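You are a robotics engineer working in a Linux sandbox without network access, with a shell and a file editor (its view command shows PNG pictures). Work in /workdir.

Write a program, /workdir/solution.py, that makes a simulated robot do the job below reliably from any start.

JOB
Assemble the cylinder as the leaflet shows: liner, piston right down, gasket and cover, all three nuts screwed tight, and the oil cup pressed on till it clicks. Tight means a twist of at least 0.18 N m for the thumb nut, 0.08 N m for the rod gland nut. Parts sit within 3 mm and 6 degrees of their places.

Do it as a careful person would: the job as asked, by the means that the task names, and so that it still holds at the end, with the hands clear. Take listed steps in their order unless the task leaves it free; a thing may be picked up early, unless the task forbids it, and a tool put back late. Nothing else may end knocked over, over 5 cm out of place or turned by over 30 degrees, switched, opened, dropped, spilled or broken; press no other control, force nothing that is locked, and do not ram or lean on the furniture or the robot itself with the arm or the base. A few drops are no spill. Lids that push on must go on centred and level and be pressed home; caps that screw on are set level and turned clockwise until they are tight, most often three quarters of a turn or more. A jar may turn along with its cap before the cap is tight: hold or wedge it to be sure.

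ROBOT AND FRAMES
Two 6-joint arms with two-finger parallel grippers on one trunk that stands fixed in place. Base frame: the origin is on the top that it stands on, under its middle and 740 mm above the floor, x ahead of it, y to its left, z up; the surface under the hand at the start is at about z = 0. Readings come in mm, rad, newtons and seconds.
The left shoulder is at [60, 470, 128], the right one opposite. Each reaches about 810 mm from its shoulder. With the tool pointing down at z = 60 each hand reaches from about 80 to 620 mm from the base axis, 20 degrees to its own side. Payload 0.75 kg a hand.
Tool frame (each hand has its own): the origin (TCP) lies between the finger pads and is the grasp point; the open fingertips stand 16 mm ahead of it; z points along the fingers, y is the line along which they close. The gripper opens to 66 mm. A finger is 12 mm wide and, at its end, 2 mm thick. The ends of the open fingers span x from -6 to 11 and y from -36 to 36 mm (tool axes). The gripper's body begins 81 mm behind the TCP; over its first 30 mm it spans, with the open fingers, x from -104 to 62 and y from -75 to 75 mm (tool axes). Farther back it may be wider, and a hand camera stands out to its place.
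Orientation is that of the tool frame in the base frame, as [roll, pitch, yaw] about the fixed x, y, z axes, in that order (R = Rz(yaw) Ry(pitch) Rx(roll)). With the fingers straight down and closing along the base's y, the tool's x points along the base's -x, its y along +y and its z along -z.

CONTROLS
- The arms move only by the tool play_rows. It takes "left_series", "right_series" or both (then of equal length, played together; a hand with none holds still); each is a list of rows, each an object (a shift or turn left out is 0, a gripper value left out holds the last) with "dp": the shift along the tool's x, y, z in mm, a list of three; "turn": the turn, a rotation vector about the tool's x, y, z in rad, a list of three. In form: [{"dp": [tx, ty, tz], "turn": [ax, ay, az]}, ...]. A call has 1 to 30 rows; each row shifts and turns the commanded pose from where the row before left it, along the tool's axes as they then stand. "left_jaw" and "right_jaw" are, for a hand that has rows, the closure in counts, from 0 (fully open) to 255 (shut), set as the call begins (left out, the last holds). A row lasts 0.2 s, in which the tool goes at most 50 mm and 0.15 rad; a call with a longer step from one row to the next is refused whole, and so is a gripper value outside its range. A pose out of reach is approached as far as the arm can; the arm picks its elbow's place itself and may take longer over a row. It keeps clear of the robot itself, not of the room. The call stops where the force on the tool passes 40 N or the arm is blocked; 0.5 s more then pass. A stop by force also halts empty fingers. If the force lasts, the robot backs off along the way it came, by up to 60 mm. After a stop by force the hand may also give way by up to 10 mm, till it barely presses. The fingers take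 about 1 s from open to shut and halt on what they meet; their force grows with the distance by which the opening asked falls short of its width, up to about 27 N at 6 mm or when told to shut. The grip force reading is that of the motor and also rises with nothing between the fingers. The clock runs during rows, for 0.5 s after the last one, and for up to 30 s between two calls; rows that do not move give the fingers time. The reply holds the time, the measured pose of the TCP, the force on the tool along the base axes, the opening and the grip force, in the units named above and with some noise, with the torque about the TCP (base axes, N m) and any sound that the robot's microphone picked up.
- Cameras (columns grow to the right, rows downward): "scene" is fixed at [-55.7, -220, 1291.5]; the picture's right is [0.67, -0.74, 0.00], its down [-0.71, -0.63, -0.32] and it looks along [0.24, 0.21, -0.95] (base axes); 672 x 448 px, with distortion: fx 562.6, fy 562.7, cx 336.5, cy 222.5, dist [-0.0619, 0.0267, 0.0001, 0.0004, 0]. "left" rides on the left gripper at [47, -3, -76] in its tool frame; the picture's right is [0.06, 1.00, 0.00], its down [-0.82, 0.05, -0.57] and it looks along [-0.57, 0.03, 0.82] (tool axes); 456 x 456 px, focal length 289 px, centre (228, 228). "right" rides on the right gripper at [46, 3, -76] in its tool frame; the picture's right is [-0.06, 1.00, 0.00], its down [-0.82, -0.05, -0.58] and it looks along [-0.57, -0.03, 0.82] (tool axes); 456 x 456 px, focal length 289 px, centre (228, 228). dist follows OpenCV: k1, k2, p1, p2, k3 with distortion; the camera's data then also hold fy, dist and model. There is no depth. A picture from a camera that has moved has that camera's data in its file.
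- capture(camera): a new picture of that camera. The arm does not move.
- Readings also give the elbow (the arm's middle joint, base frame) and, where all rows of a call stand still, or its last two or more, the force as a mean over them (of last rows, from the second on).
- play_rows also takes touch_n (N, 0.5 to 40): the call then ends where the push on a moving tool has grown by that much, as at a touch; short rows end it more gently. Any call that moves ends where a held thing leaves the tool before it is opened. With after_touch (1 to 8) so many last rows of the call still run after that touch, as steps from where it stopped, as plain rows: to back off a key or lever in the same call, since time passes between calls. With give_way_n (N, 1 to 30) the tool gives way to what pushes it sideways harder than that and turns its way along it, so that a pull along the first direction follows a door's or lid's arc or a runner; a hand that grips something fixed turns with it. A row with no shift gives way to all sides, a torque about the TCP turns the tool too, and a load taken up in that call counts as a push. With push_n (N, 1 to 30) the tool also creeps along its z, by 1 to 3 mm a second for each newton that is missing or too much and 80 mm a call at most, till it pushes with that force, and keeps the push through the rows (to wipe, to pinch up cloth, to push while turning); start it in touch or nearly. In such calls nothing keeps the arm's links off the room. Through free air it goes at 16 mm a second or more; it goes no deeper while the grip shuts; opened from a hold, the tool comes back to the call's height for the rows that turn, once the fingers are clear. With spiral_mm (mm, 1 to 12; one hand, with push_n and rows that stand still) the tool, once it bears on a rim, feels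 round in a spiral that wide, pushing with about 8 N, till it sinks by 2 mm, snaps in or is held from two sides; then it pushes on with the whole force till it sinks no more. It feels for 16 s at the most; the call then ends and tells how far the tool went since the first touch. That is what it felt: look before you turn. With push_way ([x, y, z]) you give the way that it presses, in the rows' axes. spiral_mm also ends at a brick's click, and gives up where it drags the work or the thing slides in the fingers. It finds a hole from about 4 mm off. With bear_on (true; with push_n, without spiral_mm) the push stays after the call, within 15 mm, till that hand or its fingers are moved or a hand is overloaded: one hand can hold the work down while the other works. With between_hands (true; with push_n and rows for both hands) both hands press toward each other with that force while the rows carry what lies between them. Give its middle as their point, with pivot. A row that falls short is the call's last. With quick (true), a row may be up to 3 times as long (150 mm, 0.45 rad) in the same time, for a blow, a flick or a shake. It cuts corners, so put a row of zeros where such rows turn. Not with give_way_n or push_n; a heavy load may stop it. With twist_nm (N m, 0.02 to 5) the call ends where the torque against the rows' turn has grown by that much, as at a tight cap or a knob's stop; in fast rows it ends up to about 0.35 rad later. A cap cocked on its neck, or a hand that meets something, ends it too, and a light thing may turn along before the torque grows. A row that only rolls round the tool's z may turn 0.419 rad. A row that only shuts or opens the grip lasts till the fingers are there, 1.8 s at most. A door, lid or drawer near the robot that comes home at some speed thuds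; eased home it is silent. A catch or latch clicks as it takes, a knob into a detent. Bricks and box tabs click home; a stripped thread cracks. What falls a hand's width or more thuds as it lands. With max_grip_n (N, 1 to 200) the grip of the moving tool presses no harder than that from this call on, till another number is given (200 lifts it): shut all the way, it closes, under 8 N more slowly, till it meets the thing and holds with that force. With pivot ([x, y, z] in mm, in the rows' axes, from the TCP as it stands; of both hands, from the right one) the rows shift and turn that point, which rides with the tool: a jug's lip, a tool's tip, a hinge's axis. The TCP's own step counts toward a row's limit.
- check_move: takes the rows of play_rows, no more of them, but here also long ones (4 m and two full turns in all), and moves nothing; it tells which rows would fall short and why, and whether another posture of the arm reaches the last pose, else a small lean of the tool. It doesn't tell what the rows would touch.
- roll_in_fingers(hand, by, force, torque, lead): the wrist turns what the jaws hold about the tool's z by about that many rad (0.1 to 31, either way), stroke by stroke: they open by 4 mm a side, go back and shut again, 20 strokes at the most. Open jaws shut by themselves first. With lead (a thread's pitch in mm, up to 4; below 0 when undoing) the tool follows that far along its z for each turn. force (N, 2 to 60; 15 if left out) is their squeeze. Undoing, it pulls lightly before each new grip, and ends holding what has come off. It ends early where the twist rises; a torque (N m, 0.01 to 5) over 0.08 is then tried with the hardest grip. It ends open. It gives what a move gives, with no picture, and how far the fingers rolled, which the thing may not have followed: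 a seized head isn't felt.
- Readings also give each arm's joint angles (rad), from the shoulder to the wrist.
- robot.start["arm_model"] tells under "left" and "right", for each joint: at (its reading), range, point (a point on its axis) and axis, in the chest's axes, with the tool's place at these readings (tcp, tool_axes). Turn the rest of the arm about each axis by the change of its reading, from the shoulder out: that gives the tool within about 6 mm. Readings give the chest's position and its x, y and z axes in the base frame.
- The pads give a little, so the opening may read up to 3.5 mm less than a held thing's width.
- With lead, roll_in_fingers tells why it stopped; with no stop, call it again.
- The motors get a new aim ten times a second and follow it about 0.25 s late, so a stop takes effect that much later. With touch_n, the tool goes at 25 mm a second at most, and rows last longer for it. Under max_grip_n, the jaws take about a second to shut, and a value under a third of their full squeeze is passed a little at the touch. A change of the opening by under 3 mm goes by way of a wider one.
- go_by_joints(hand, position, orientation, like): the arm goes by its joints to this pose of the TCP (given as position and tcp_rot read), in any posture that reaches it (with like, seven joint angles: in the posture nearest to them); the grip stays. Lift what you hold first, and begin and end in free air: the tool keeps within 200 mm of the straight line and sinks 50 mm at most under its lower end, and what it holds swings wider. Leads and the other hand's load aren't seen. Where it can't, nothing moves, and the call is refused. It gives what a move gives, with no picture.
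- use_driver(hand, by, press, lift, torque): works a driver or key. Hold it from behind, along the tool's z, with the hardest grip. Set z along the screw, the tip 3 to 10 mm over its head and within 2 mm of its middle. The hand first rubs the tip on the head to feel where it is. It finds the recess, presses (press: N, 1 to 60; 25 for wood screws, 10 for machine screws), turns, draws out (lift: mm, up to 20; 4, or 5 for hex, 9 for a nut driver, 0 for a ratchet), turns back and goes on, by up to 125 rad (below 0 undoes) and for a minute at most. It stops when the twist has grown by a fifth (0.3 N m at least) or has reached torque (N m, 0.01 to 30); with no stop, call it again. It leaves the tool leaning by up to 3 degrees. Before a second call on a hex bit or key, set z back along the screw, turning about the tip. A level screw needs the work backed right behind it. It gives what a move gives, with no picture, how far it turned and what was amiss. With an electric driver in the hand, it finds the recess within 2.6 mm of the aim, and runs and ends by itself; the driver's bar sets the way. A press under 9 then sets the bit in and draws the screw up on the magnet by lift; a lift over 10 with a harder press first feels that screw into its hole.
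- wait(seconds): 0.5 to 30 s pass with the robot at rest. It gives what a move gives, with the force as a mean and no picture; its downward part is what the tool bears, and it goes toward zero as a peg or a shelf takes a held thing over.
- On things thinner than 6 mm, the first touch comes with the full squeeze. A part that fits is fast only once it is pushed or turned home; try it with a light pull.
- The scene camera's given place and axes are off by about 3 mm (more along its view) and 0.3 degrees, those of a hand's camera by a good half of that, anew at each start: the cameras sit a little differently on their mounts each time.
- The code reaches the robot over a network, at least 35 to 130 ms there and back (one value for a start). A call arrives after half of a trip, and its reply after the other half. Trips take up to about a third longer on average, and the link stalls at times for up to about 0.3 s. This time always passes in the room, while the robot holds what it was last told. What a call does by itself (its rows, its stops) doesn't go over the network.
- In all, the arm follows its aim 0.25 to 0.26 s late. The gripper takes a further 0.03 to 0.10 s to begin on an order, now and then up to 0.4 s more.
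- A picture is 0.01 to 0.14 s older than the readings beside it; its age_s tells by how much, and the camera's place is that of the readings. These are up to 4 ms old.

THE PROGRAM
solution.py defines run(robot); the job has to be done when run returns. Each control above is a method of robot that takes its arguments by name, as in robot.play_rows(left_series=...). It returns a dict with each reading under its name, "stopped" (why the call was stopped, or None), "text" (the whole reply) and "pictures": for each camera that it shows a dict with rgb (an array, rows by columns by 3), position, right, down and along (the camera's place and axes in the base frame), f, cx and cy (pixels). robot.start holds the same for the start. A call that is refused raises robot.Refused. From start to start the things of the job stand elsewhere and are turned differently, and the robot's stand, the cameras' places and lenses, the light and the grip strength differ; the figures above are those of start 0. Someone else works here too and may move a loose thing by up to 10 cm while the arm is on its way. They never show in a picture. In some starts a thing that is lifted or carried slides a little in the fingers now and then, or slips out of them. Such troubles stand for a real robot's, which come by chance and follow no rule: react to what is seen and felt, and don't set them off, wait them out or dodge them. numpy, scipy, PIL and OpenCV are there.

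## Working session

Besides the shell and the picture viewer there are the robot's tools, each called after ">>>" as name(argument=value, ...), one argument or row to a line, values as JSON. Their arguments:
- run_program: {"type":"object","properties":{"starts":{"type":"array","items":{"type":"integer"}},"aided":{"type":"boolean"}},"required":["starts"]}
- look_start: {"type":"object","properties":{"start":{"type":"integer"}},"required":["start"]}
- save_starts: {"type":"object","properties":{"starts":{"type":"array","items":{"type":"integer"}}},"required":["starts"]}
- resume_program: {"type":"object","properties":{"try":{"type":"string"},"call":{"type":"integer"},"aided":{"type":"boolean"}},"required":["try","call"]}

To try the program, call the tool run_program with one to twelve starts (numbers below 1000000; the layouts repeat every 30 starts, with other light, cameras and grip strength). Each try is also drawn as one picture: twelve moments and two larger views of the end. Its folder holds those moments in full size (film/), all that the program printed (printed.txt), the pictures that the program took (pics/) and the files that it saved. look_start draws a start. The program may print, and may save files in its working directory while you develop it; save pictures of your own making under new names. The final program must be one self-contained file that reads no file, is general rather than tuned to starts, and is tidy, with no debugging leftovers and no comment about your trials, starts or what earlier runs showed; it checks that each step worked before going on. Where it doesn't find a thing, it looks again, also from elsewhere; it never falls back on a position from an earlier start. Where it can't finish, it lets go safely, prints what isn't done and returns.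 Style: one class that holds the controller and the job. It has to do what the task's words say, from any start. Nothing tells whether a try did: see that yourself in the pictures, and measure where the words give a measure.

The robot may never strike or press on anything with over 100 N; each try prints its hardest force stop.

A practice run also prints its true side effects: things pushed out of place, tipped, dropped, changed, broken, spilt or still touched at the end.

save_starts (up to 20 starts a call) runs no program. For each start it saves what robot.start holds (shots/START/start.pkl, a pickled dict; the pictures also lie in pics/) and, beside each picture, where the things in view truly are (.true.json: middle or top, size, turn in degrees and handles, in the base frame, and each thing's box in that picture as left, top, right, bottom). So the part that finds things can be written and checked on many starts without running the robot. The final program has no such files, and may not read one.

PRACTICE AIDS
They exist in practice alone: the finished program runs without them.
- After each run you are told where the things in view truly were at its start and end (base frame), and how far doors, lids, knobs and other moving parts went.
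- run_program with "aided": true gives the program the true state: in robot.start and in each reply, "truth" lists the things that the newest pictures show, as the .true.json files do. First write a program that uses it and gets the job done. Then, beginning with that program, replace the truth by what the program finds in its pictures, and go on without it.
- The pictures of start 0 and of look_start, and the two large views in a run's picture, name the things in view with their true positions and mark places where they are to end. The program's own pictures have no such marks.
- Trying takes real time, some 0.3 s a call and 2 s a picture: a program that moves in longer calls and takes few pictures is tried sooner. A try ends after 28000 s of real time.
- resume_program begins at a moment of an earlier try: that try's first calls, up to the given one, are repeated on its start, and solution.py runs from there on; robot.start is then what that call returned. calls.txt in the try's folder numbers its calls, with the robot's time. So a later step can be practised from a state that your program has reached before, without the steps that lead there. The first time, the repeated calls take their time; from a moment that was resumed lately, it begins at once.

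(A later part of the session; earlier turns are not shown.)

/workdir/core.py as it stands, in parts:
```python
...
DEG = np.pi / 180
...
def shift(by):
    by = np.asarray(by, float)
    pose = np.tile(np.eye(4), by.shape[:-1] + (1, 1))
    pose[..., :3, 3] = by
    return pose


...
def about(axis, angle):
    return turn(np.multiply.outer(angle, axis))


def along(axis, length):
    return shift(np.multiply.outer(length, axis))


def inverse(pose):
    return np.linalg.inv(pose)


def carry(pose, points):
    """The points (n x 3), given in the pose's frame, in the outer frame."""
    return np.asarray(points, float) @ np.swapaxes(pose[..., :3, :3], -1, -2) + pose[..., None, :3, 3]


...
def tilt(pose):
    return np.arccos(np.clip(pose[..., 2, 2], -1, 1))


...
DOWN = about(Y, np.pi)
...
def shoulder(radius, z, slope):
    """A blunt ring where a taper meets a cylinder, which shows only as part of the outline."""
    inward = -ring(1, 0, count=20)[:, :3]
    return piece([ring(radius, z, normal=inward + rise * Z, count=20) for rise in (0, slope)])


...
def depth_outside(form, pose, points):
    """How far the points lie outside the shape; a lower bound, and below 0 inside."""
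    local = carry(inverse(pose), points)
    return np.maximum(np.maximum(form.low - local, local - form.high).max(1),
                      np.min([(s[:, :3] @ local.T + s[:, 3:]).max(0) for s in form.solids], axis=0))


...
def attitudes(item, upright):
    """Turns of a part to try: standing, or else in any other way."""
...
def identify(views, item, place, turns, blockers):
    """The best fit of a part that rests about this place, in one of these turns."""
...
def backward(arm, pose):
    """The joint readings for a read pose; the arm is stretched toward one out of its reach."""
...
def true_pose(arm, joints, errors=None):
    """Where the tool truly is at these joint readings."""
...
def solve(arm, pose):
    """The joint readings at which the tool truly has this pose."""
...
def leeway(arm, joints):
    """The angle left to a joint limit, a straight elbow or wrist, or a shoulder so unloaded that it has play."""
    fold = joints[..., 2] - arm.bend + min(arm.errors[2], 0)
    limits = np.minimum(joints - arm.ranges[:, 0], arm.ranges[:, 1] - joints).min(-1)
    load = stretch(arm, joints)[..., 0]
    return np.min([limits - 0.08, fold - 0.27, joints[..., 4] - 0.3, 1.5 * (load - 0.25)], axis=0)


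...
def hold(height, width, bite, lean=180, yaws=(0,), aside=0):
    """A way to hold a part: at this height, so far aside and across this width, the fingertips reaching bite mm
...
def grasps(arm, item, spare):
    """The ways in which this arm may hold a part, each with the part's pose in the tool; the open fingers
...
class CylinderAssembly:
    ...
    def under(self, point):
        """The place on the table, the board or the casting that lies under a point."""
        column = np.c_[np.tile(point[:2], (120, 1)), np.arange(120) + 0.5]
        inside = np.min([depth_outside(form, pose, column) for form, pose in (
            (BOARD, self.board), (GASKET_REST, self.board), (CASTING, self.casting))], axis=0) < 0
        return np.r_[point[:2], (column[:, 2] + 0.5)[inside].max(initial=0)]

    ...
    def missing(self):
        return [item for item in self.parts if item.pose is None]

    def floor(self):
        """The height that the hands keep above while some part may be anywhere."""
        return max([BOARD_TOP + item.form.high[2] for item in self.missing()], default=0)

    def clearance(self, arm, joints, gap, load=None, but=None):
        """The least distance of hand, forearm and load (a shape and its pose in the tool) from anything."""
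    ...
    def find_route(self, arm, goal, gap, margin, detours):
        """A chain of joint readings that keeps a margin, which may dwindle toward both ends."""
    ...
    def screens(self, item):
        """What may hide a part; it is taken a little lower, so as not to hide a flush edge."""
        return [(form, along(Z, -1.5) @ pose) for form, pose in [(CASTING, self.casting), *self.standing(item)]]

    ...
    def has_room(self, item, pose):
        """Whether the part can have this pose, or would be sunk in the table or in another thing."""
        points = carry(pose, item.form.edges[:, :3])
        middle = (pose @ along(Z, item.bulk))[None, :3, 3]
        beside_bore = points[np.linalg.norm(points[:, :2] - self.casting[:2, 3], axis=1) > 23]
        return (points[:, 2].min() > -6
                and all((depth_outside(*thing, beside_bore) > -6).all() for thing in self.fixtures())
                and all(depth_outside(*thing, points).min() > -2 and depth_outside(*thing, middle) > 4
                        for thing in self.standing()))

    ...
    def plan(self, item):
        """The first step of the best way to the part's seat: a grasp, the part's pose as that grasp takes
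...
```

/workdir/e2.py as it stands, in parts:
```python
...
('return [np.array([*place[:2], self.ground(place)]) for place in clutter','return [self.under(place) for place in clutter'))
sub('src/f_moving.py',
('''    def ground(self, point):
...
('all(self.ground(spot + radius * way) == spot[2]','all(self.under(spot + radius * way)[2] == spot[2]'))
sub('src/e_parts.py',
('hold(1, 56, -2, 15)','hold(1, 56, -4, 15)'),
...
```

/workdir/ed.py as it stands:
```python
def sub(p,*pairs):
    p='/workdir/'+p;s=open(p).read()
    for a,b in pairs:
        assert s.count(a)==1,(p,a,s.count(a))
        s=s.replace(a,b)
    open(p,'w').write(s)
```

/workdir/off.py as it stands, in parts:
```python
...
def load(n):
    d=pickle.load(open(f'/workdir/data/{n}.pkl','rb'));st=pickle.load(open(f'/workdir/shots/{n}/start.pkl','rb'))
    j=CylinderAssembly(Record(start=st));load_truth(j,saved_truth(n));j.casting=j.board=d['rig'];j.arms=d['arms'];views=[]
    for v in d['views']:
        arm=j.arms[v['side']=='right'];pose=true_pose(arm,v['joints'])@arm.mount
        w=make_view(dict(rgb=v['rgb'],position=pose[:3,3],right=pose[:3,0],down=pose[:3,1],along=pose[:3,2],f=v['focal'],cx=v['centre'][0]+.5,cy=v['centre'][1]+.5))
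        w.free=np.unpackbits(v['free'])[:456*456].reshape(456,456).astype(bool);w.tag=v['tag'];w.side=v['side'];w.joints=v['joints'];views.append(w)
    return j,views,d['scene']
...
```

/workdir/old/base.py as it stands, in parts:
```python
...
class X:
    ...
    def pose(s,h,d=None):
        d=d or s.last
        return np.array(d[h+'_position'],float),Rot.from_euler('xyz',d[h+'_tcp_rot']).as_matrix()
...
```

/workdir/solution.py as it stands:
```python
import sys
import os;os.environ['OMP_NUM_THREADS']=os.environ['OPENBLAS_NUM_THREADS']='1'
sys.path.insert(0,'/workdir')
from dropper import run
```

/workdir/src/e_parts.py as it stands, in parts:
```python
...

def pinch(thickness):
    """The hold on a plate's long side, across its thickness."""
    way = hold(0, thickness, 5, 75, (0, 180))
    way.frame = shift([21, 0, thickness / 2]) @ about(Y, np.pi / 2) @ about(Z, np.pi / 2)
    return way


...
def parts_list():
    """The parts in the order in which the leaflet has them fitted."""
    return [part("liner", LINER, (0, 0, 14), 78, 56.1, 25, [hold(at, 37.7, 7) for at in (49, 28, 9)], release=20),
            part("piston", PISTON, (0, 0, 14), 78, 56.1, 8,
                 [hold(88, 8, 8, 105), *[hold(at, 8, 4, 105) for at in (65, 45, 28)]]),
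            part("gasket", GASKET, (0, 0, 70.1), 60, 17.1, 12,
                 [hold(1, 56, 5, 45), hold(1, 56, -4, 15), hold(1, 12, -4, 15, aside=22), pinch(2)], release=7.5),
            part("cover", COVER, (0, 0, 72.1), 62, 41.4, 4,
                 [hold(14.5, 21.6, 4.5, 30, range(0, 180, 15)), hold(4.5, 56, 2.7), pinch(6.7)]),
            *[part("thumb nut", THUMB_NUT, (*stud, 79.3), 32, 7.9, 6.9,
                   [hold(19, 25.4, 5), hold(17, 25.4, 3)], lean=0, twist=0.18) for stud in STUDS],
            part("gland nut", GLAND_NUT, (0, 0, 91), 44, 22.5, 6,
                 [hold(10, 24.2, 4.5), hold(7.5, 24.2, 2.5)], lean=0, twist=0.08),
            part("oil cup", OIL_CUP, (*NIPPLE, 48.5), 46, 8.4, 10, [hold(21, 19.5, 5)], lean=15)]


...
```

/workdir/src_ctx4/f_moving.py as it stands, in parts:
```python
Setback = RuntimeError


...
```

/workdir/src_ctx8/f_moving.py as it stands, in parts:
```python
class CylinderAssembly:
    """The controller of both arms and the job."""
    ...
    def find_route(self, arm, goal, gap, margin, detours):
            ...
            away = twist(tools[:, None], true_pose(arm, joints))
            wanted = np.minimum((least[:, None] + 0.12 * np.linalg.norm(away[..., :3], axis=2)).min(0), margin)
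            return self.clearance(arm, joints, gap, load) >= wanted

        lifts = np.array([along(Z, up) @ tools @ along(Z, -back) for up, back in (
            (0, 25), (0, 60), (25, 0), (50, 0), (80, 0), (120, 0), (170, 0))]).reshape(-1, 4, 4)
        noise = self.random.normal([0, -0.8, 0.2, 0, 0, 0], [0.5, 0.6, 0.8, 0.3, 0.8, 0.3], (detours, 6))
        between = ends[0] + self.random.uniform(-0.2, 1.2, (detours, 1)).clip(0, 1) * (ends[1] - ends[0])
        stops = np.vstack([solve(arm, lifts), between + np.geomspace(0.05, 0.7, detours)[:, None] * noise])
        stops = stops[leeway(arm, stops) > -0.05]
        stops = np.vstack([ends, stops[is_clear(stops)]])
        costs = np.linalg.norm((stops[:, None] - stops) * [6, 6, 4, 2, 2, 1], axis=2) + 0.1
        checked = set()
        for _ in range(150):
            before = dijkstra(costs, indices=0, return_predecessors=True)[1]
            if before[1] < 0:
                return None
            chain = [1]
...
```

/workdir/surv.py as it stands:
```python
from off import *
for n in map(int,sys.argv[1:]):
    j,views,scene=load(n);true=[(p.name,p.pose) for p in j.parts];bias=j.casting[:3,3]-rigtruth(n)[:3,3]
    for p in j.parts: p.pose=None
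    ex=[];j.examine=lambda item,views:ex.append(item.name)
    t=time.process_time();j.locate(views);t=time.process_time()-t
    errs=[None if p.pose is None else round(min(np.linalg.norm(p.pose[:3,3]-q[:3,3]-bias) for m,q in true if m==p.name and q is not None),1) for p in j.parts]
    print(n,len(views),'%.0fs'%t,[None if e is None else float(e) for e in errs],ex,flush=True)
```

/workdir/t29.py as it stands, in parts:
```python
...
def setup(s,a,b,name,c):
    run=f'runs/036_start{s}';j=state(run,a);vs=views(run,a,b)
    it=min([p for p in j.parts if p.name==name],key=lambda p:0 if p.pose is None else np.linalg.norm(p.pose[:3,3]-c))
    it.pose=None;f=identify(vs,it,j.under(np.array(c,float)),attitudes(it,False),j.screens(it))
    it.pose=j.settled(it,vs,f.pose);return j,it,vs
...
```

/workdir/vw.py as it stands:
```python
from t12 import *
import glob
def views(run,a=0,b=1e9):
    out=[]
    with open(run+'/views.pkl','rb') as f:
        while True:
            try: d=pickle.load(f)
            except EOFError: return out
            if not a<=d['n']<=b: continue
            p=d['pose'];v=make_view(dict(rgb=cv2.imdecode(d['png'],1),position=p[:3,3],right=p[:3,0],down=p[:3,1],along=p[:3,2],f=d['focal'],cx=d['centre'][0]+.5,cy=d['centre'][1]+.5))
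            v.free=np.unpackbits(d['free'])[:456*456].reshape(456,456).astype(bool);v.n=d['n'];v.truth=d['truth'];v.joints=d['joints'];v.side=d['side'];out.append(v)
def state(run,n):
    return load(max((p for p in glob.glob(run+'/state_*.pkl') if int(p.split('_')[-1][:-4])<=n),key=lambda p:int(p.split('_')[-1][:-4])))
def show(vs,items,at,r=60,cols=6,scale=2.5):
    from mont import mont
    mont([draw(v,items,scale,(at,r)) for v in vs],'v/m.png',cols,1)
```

```bash
cd /workdir && sed -n '/^#666 .* plan/,/^#725/p' runs/036_start27/log.txt | cut -c1-190 | grep -v "locate\|on seat\|=== \|examine" | head -24; echo; sed -n '/^#624 .* plan/,/^#690/p' runs/036_start23/log.txt | cut -c1-190 | grep -v "locate\|on seat\|=== \|examine\|sight\|approach" | head -10;echo; sed -n '/^#1178 .* plan/,$p' runs/036_start24/log.txt | cut -c1-190 | grep -v "locate\|on seat\|=== \|examine\|sight\|approach" | head -10
```

```text
#666 1294 plan thumb nut left 17 -45 tilt 68 (array([ 85.99, 197.23,   0.  ]), np.float64(0.0)) 24s
#670 1335   sight True ['0.79/64'] g0.70/202 [0.12 0.00 0.18 | -0.06 -0.57 -0.66] vs truth [-0.5 -0.3  0.8] T68/67 d80
#674 1339   approach 16 True 3 steps [-1.11 0.48 0.35 | -0.06 -0.06 0.23] F [  1.3 -14.9  -0.3]
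#676 1340   weak gauge g0.63/99 [0.37 0.46 -0.43 | -0.08 -0.02 -0.04]
#676 1340   sight True ['0.74/59'] g0.63/99 [-0.11 -0.17 -0.06 | -0.15 -0.34 -0.65] vs truth [-0.7 -0.3  0.7] T69/67 d81
#684 1347   approach 0 False 8 steps [0.87 1.13 -0.92 | -0.52 0.04 0.15] F [  1.6 -12.5  -0.5]
       (2.6 0.6 -5.5>3.4 0.3 -3.0 F1) (0.8 0.6 -4.7>0.1 1.0 -7.1 F-0) (1.6 0.3 -1.9>1.7 -0.4 0.2 F0) (0.4 0.6 -2.2>0.3 0.5 -1.2 F0) (0.4 0.3 -1.7>0.2 -0.7 0.0 F0) (0.2 0.8 -1.7>-0.2 1.2 -2.3
#687 1350   weak gauge g0.62/123 [0.08 0.13 -0.21 | -0.01 -0.03 -0.02]
#687 1350   sight True ['0.72/61'] g0.62/123 [0.29 -0.39 0.02 | -0.29 -0.09 -0.78] vs truth [-0.5 -0.5  0.7] T69/67 d82
#697 1359   approach 16 True 9 steps [-0.37 -0.29 -1.57 | -0.85 -0.01 -0.24] F [  2.1 -14.9  -1.4]
#699 1360   weak gauge g0.63/86 [0.32 0.54 -0.18 | 0.01 -0.04 0.00]
#699 1360   sight True ['0.73/57'] g0.63/86 [0.03 -0.02 -0.07 | -0.04 -0.14 -0.22] vs truth [-0.5 -0.5  0.6] T69/67 d83
#708 1368   approach 0 True 9 steps [0.42 0.27 1.07 | -1.49 0.05 -0.15] F [ 0.2 -6.7 -0.2]
#710 1371   slow route 28s False left [ 82.  40.  64. -25.  82. 105.] [107.  18. 115. -30.  87. -30.]
Setback: no clear way for the arm.
#710 1371 recover
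#713 1404   grip 0.84/56 g0.75/310 [-0.42 -0.00 0.50 | 0.01 0.02 0.82] gap 24.6 vs truth [-0.4  0.3  0.1] T69/68 d84
#713 1404   slow route 25s False left [ 82.  37.  51. -25.  97.  99.] [107.  18. 115. -30.  87. -30.]
Setback: no clear way for the arm.
#713 1404 recover
#716 1432   grip 0.84/56 g0.74/307 [0.01 -0.00 -0.04 | 0.00 0.00 0.06] gap 24.6 vs truth [-0.2 -0.5  0.5] T69/68 d85
#716 1432   slow route 25s False left [ 82.  37.  49. -25.  98.  99.] [107.  18. 115. -30.  87. -29.]
Setback: no clear way for the arm.
#716 1432 recover

#624 1340 plan piston right 45 -60 tilt 93 (array([ 134.52, -207.08,    9.  ]), np.float64(0.0)) 27s
       (1.9 -2.0 -5.1>2.2 -1.7 -4.3 F0) (1.0 -1.4 -3.6>0.7 -1.8 -4.1 F-0) (1.1 -0.7 -2.1>1.2 -0.8 -0.7 F-1) (0.4 -0.3 -2.0>1.7 -1.1 -0.3 F0) (-0.6 0.3 -2.2>0.1 0.4 -1.3 F0) (-0.5 -0.1 -1.6>-
#665 1408   shut 6.9
#666 1410   slow route 37s False right [ 67.  43.  62. -27.  87. 114.] [103.  18. 116. -39.  96. -33.]
Setback: no clear way for the arm.
#666 1410 recover
#669 1444   grip 0.91/50 g0.92/27 [-0.37 0.03 0.35 | -0.03 -0.23 -0.32] gap 6.9 vs truth [ 1.4 -1.5  0.4] T90/91 d75
#672 1452   grip 0.87/50 g0.87/18 [0.14 -0.02 -0.04 | 0.00 0.14 0.02] gap 6.9 vs truth [1.4 1.2 0.1] T90/92 d76
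#688 1466   sink to -2.5: 9 steps [-0.06 1.39 -1.19 | 0.30 -0.10 -0.19] F [1.1 3.6 8.2] ['2', '5', '5', '5', '5', '8']
#692 1473 find again piston [269.58 198.47  23.9 ]

#1178 2194 plan oil cup left 21 -45 tilt 88 (array([ 35.99, 199.91,   0.  ]), np.float64(0.0)) 12s
#1197 2237   shut 17.9
#1198 2239   slow route 19s False left [ 85.  46.  62.  38.  40. -61.] [114.  18. 112. -24.  89. -29.]
Setback: no clear way for the arm.
#1198 2239 recover
#1201 2262   grip 0.88/39 g0.00/0 [0.16 -0.08 -0.12 | 0.05 0.15 0.30] gap 17.9 vs truth [-0.2  0.3  0.7] T88/88 d135
#1201 2262   slow route 18s False left [ 85.  41.  54.  31.  51. -51.] [114.  18. 112. -24.  89. -29.]
Setback: no clear way for the arm.
#1201 2262 recover
#1204 2283   grip 0.87/36 g0.00/0 [0.11 -0.21 -0.13 | 0.10 -0.04 0.62] gap 17.8 vs truth [0.3 1.1 1.5] T88/88 d136
```

```bash
cd /workdir && cat > t30.py <<'EOF'
from t29 import *
CASES=((27,655,666,'thumb nut',(219,-28,22)),(23,610,624,'piston',(336,-32,13)),(24,1165,1178,'oil cup',(38,-200,10)))
def held(s,a,b,name,c):
    j,it,vs=setup(s,a,b,name,c);g,pose,place=j.plan(it);arm=g.arm;it.pose=pose
    for o in j.arms: o.parked=True
    arm.joints=solve(arm,along(Z,LIFT)@pose@inverse(g.grip));arm.held,arm.hold,arm.grip=it,g.hold,g.grip;arm.gap=g.hold.width
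    return j,arm,it,solve(arm,along(Z,LIFT)@place@inverse(arm.grip)),place
if __name__=='__main__':
  for case in CASES:
    j,arm,it,goal,place=held(*case);load=(it.form,arm.grip)
    print(case[0],arm.side,(arm.joints/DEG).round(),(goal/DEG).round(),place[:3,3].round(),'floor',j.floor(),[p.name for p in j.missing()],'ends',j.clearance(arm,np.array([arm.joints,goal]),arm.gap,load).round(1),true_pose(arm,goal)[:3,2])
    P=np.linspace(arm.joints,goal,15);print('  ',j.clearance(arm,P,arm.gap,load).round());print('  ',true_pose(arm,P)[::2,:3,3].round().tolist())
    pickle.dump((j.__dict__,arm.side,goal),open(f'data/route{case[0]}.pkl','wb'))
    for m,d in ((22,0),(22,60),(13,0),(13,120),(6,120)): print('  ',m,d,j.find_route(arm,goal,arm.gap,m,d) is not None,end='')
    print()
EOF
OMP_NUM_THREADS=1 python3 t30.py
```

```text
27 left [ 81.  43.  58. -23.  88. 105.] [107.  17. 116. -30.  86. -30.] [ 86. 197.   0.] floor 0 [] ends [28.2 35. ] [ 0.61  0.35 -0.71]
   [ 28.  24.  18.  15.   5. -13. -32. -48. -54. -42. -35. -33.  -5.  15.  35.]
   [[213.0, -31.0, 71.0], [181.0, -9.0, 68.0], [152.0, 17.0, 65.0], [127.0, 47.0, 62.0], [107.0, 81.0, 61.0], [92.0, 116.0, 60.0], [82.0, 154.0, 59.0], [76.0, 192.0, 59.0]]
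   22 0 False   22 60 False   13 0 False   13 120 False   6 120 False
23 right [ 72.  50.  54. -40.  98. 116.] [115.  16. 114. -24.  90. -28.] [  35. -207.    0.] floor 40.0 ['oil cup'] ends [-4.2 -5. ] [ 0.61 -0.35 -0.71]
   [ -4.  -4.  -4.  -5.  -5.  -8. -22. -42. -69. -45. -46. -27.  -9.  -7.  -5.]
   [[335.0, -32.0, 61.0], [276.0, -29.0, 63.0], [218.0, -37.0, 65.0], [165.0, -55.0, 66.0], [118.0, -82.0, 68.0], [78.0, -117.0, 69.0], [47.0, -157.0, 70.0], [26.0, -202.0, 70.0]]
   22 0 False   22 60 False   13 0 False   13 120 False   6 120 FalseTraceback (most recent call last):
  File "/workdir/t30.py", line 10, in <module>
    j,arm,it,goal,place=held(*case);load=(it.form,arm.grip)
                        ~~~~^^^^^^^
  File "/workdir/t30.py", line 4, in held
    j,it,vs=setup(s,a,b,name,c);g,pose,place=j.plan(it);arm=g.arm;it.pose=pose
                                             ~~~~~~^^^^
  File "/workdir/core.py", line 1340, in plan
    raise Setback(f"no hand can get at the {item.name}")
RuntimeError: no hand can get at the oil cup
```

```bash
cd /workdir && cat > /tmp/e.py <<'EOF'
from ed import sub
sub('src/f_moving.py',
('''        stops = np.vstack([solve(arm, lifts), between + np.geomspace(0.05, 0.7, detours)[:, None] * noise])
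''','''        tucked = [(waist, *fold, *wrist) for waist in ends[:, 0] for fold in TUCKED for wrist in ends[:, 3:]]
        stops = np.vstack([solve(arm, lifts), tucked, between + np.geomspace(0.05, 0.7, detours)[:, None] * noise])
'''),
('''Setback = RuntimeError
''','''TUCKED = np.array([(-12, 105), (8, 80)]) * DEG   # shoulder and elbow of an arm drawn in, to pass the trunk
Setback = RuntimeError
'''))
EOF
PYTHONPATH=. python3 /tmp/e.py && python3 build.py && cat > t31.py <<'EOF'
from t29 import *
for s in (27,23):
    d,side,goal=pickle.load(open(f'data/route{s}.pkl','rb'));j=CylinderAssembly.__new__(CylinderAssembly);vars(j).update(d);arm=j.arms[side=='right']
    j.parts=[p for p in j.parts if p.pose is not None]
    sd=np.sign(arm.shoulder[1]);print('park',(backward(arm,shift(arm.shoulder+[200,-sd*40,100])@about(Z,-sd*.4)@DOWN)/DEG).round())
    for goal_ in (goal,np.array([114,18,112,-24,89,-29])*DEG):
      for m,dd in ((22,0),(22,60),(13,0),(13,120),(6,120)):
        t=time.process_time();r=j.find_route(arm,goal_,arm.gap,m,dd);print('  ',m,dd,r is not None,'%.0fs'%(time.process_time()-t),end='')
        if r is not None: print();print((r/DEG).round());break
      print()
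EOF
OMP_NUM_THREADS=1 python3 t31.py
```

```text
Traceback (most recent call last):
  File "/tmp/e.py", line 2, in <module>
    sub('src/f_moving.py',
    ~~~^^^^^^^^^^^^^^^^^^^
  File "/workdir/ed.py", line 4, in sub
    assert s.count(a)==1,(p,a,s.count(a))
           ^^^^^^^^^^^^^
AssertionError: ('/workdir/src/f_moving.py', 'Setback = RuntimeError\n', 0)
python3.13: can't open file '/workdir/t31.py': [Errno 2] No such file or directory
```

```bash
cd /workdir && grep -n "tucked" src/*.py; cat > /tmp/e.py <<'EOF'
from ed import sub
sub('src/f_moving.py',
('''        stops = np.vstack([solve(arm, lifts), between + np.geomspace(0.05, 0.7, detours)[:, None] * noise])
''','''        tucked = [(waist, *fold, *wrist) for waist in ends[:, 0] for fold in TUCKED for wrist in ends[:, 3:]]
        stops = np.vstack([solve(arm, lifts), tucked, between + np.geomspace(0.05, 0.7, detours)[:, None] * noise])
'''))
sub('src/e_parts.py',('''Setback = RuntimeError
''','''TUCKED = np.array([(-12, 105), (8, 80)]) * DEG   # shoulder and elbow of an arm drawn in, to pass the trunk
Setback = RuntimeError
'''))
EOF
PYTHONPATH=. python3 /tmp/e.py && python3 build.py; cat > t31.py <<'EOF'
from t29 import *
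for s in (27,23):
    d,side,goal=pickle.load(open(f'data/route{s}.pkl','rb'));j=CylinderAssembly.__new__(CylinderAssembly);vars(j).update(d);arm=j.arms[side=='right']
    j.parts=[p for p in j.parts if p.pose is not None]
    sd=np.sign(arm.shoulder[1]);print('park',(backward(arm,shift(arm.shoulder+[200,-sd*40,100])@about(Z,-sd*.4)@DOWN)/DEG).round())
    for goal_ in (goal,np.array([114,18,112,-24,89,-29])*DEG):
      for m,dd in ((22,0),(22,60),(13,0),(13,120),(6,120)):
        t=time.process_time();r=j.find_route(arm,goal_,arm.gap,m,dd);print('  ',m,dd,r is not None,'%.0fs'%(time.process_time()-t),end='')
        if r is not None: print();print((r/DEG).round());break
      print()
EOF
OMP_NUM_THREADS=1 python3 t31.py
```

```text
park [ 11. -29. 118.   0.  92. -12.]
   22 0 True 3s
[[ 81.  43.  58. -23.  88. 105.]
 [ 82.  43.  54. -23.  92. 104.]
 [ 81. -12. 105. -30.  86. -30.]
 [107.  17. 116. -30.  86. -30.]]

   22 0 True 3s
[[ 81.  43.  58. -23.  88. 105.]
 [ 82.  43.  54. -23.  92. 104.]
 [ 81. -12. 105. -24.  89. -29.]
 [114.  18. 112. -24.  89. -29.]]

park [ 11. -29. 118.   0.  92. -12.]
   22 0 True 3s
[[ 72.  50.  54. -40.  98. 116.]
 [ 72.  47.  44. -42. 107. 108.]
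 [ 72. -12. 105. -24.  90. -28.]
 [115.  16. 114. -24.  90. -28.]]

   22 0 True 4s
[[ 72.  50.  54. -40.  98. 116.]
 [ 72.  47.  44. -42. 107. 108.]
 [ 72. -12. 105. -24.  89. -29.]
 [114.  15. 111. -24.  93. -31.]
 [114.  18. 112. -24.  89. -29.]]
```

```bash
cd /workdir && cat > t32.py <<'EOF'
from t29 import *
def why(j,it,holds=None):
    if holds: it.holds=holds
    rows=[]
    for arm in j.arms:
        for g in grasps(arm,it,9):
            for k,sp in enumerate(it.spins):
                tool=it.pose@sp@inverse(g.grip)
                if tool[2,2]>-.45 or abs(tool[2,1])>(.45 if it.round else .8): continue
                ways=np.array([tool@along(Z,-b) for b in (0,20,STAND_OFF)]+[along(Z,LIFT)@tool]);q=solve(arm,ways);f=leeway(arm,q).min()
                if f>0: rows.append((round(j.clearance(arm,q,g.hold.gap,but=it).min(),1),arm.side,g.hold.frame[:3,3].round().tolist(),round(g.lean/DEG),k,round(f,2),round(tool[2,2],2)))
    print(it.name,'floor',j.floor(),len(rows),*sorted(rows,key=lambda r:-r[0])[:3],sep='\n   ')
def ear(t,y):
    w=hold(0,t,5,75,(0,180));w.frame=about(Z,np.arctan2(y[1],y[0]))@shift([np.hypot(*y),0,t/2])@about(Y,np.pi/2)@about(Z,np.pi/2);return w
j,it,_=setup(21,286,301,'liner',(406,5,19));j.parts=[p for p in j.parts if p.name!='gasket'];why(j,it)
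for a in((10,108,123,'gasket',(168,165,36)),(21,407,422,'gasket',(266,20,46)),(23,964,979,'gasket',(117,-52,34)),(28,102,115,'gasket',(233,241,29))):
    j,it,_=setup(*a);print(a[0],it.pose[2,:3]);why(j,it,it.holds+[ear(2,(0,47)),ear(2,(14,32)),ear(2,(14,-32))])
EOF
OMP_NUM_THREADS=1 python3 t32.py 2>&1 | sed 's/np.float64//g'
```

```text
liner
   floor
   0
   158
   ((-1.9), 'left', [0.0, 0.0, 49.0], -90, 7, (0.29), (-0.96))
   ((-1.9), 'left', [0.0, 0.0, 49.0], 90, 19, (0.26), (-0.96))
   ((-1.9), 'right', [0.0, 0.0, 49.0], -90, 7, (0.32), (-0.96))
10 [-0.9   0.25  0.37]
gasket
   floor
   0
   42
   ((21.0), 'left', [0.0, 47.0, 1.0], -45, 0, (0.05), (-0.81))
   ((20.7), 'left', [0.0, 47.0, 1.0], 45, 0, (0.03), (-0.81))
   ((20.3), 'left', [0.0, 47.0, 1.0], -60, 0, (0.24), (-0.9))
21 [-0.92  0.14  0.37]
gasket
   floor
   108.5
   60
   ((10.6), 'right', [14.0, 32.0, 1.0], 30, 1, (0.15), (-0.66))
   ((8.4), 'right', [14.0, 32.0, 1.0], -15, 1, (0.21), (-0.47))
   ((7.9), 'right', [14.0, 32.0, 1.0], -30, 1, (0.15), (-0.66))
23 [-0.83  0.26  0.49]
gasket
   floor
   108.5
   54
   ((8.7), 'right', [0.0, 47.0, 1.0], 45, 0, (0.13), (-0.77))
   ((6.8), 'right', [0.0, 47.0, 1.0], -45, 0, (0.14), (-0.77))
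   ((3.8), 'right', [14.0, 32.0, 1.0], -60, 0, (0.01), (-0.7))
28 [-0.64 -0.26  0.72]
gasket
   floor
   0
   80
   ((11.3), 'left', [14.0, -32.0, 1.0], -60, 1, (0.35), (-0.61))
   ((11.3), 'left', [14.0, -32.0, 1.0], 60, 1, (0.33), (-0.61))
   ((11.2), 'left', [14.0, -32.0, 1.0], 75, 1, (0.47), (-0.67))
```

```bash
cd /workdir && cat > /tmp/e.py <<'EOF'
from ed import sub
sub('src/e_parts.py',
('''def pinch(thickness):
    """The hold on a plate's long side, across its thickness."""
    way = hold(0, thickness, 5, 75, (0, 180))
    way.frame = shift([21, 0, thickness / 2]) @ about(Y, np.pi / 2) @ about(Z, np.pi / 2)
    return way
''','''def pinch(thickness, x=21, y=0, facing=0):
    """A hold across a plate's thickness, at a place where its edge faces this way (in degrees)."""
    way = hold(0, thickness, 5, 75, (0, 180))
    way.frame = shift([x, y, thickness / 2]) @ about(Z, facing * DEG) @ about(Y, np.pi / 2) @ about(Z, np.pi / 2)
    return way
'''),
('''[hold(1, 56, 5, 45), hold(1, 56, -4, 15), hold(1, 12, -4, 15, aside=22), pinch(2)], release=7.5),''',
'''[hold(1, 56, 5, 45), hold(1, 56, -4, 15), hold(1, 12, -4, 15, aside=22),
                  pinch(2), pinch(2, 0, 46, 90), pinch(2, 12, 28, 24), pinch(2, 12, -28, -24)], release=7.5),'''))
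EOF
PYTHONPATH=. python3 /tmp/e.py && python3 build.py; cat > t33.py <<'EOF'
from t29 import *
run='runs/036_start28';j=state(run,140);vs=views(run,146,160);it=[p for p in j.parts if p.name=='gasket'][0];it.pose=None
f=identify(vs,it,j.under(np.array([231,243,26.])),attitudes(it,False),j.screens(it));pts=carry(f.pose,it.form.edges[:,:3]);mid=(f.pose@along(Z,1))[None,:3,3]
print('%.2f'%f.score,f.pose[:3,3],tilt(f.pose)/DEG,j.has_room(it,f.pose),[(p.name,p.pose[:3,3].round(),depth_outside(p.form,p.pose,pts).min().round(1),depth_outside(p.form,p.pose,mid).round(1)) for p in j.parts if p.pose is not None][:2],[t['centre'] for t in vs[0].truth if 'liner' in t['name']])
for a in((10,108,123,'gasket',(168,165,36)),(21,407,422,'gasket',(266,20,46)),(23,964,979,'gasket',(117,-52,34)),(28,102,115,'gasket',(233,241,29))):
    j,it,_=setup(*a);j.parts=[p for p in j.parts if p.pose is not None];t=time.process_time()
    try: g,p,place=j.plan(it);print(a[0],g.arm.side,g.hold.frame[:3,3],round(g.lean/DEG),place[:3,3].round(),round(tilt(place)/DEG),'%.0fs'%(time.process_time()-t))
    except Setback as e: print(a[0],e)
EOF
OMP_NUM_THREADS=1 python3 t33.py
```

```text
0.87 [230.05 242.73  25.13] 35.92223227181814 False [('liner', array([206., 212.,   9.]), np.float64(-2.1), array([21.2])), ('piston', array([371., 158.,  13.]), np.float64(84.2), array([116.7]))] [[203.0, 203.0, 37.0]]
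10 left [ 0. 46.  1.] -60 [ 34. 151.  50.] 75 33s
21 right [12. 28.  1.] -15 [ 78. 147.  50.] 75 33s
23 right [ 0. 46.  1.] -45 [  35. -208.   50.] 75 31s
28 left [ 12. -28.   1.] -30 [ 85. 206.  18.] 40 23s
```

```bash
cd /workdir && sed -i 's/all(depth_outside(\*thing, points).min() > -2 and/all(depth_outside(*thing, points).min() > -4.5 and/' src/g_looking.py && python3 build.py && grep -n "> -4.5" core.py; awk 'length>120{print FILENAME": "FNR}' core.py; export OMP_NUM_THREADS=1 OPENBLAS_NUM_THREADS=1; (timeout 560 python3 surv.py 0 1 2 3 4 6 7 8 9 10 & timeout 560 python3 surv.py 12 16 19 21 22 23 24 27 28; wait) | cut -c1-120; python3 -m pyflakes core.py 2>&1 | head
```

```text
1151:                and all(depth_outside(*thing, points).min() > -4.5 and depth_outside(*thing, middle) > 4
12 10 28s [0.2, 0.7, 0.0, 0.6, 0.4, 0.2, 0.4, 0.5] []
0 10 30s [0.3, 1.3, 0.2, 0.5, 0.4, 0.3, 0.4, 0.8] []
1 12 35s [0.4, 0.5, 0.2, 14.3, 0.1, 0.2, 0.6, 0.6] ['cover']
16 12 39s [0.3, 0.5, 0.4, 0.7, 0.2, 0.3, 0.4, 19.8] ['oil cup']
2 10 33s [0.5, 0.6, 0.2, 0.6, 0.4, 0.2, 0.7, 0.2] []
19 10 34s [0.5, 0.6, 0.2, 0.4, 0.4, 0.4, 0.4, 0.3] []
3 10 32s [0.5, 1.1, 0.3, 0.5, 0.2, 0.4, 0.5, 0.6] []
21 14 54s [0.3, 45.5, 0.3, 8.9, 0.4, 0.1, 0.3, 0.4] ['cover', 'piston']
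4 10 31s [0.4, 1.0, 0.2, 0.5, 0.5, 0.4, 0.8, 0.5] []
6 10 35s [0.3, 0.7, 0.4, 0.5, 0.5, 0.2, 0.7, 0.4] ['liner']
22 12 61s [0.4, 42.7, 0.1, 0.3, 0.2, 5.4, 0.6, 0.3] ['thumb nut', 'piston']
7 12 40s [0.3, 0.7, 0.2, 0.5, 0.4, 0.6, 9.4, 0.7] ['gland nut']
23 14 43s [0.5, 0.7, 0.2, 9.3, 0.3, 0.2, 0.4, 19.6] ['cover', 'oil cup']
8 10 28s [0.5, 0.8, 0.3, 0.6, 0.8, 0.3, 0.9, 0.2] []
9 12 33s [0.3, 0.9, 0.4, 11.0, 0.2, 0.2, 0.5, 0.6] ['cover']
24 14 55s [0.2, 0.7, 0.4, 0.7, 0.5, 0.3, 7.3, 34.2] ['oil cup', 'gland nut']
27 10 31s [0.6, 0.8, 0.3, 0.5, 0.3, 0.1, 0.4, 0.1] []
10 16 49s [0.3, 0.5, 0.2, 8.4, 0.2, 0.3, 7.9, 35.0] ['cover', 'oil cup', 'gland nut']
28 14 56s [0.4, 46.6, 0.1, 7.5, 0.2, 5.0, 0.4, 0.2] ['cover', 'thumb nut', 'piston']
python3.13: No module named pyflakes
```

```bash
cd /workdir && cp core.py good3.py && cp core.py solution.py && python3 -c "import solution; print(solution.run)"
```

```text
<function run at 0x7ffb9d7a5ee0>
```

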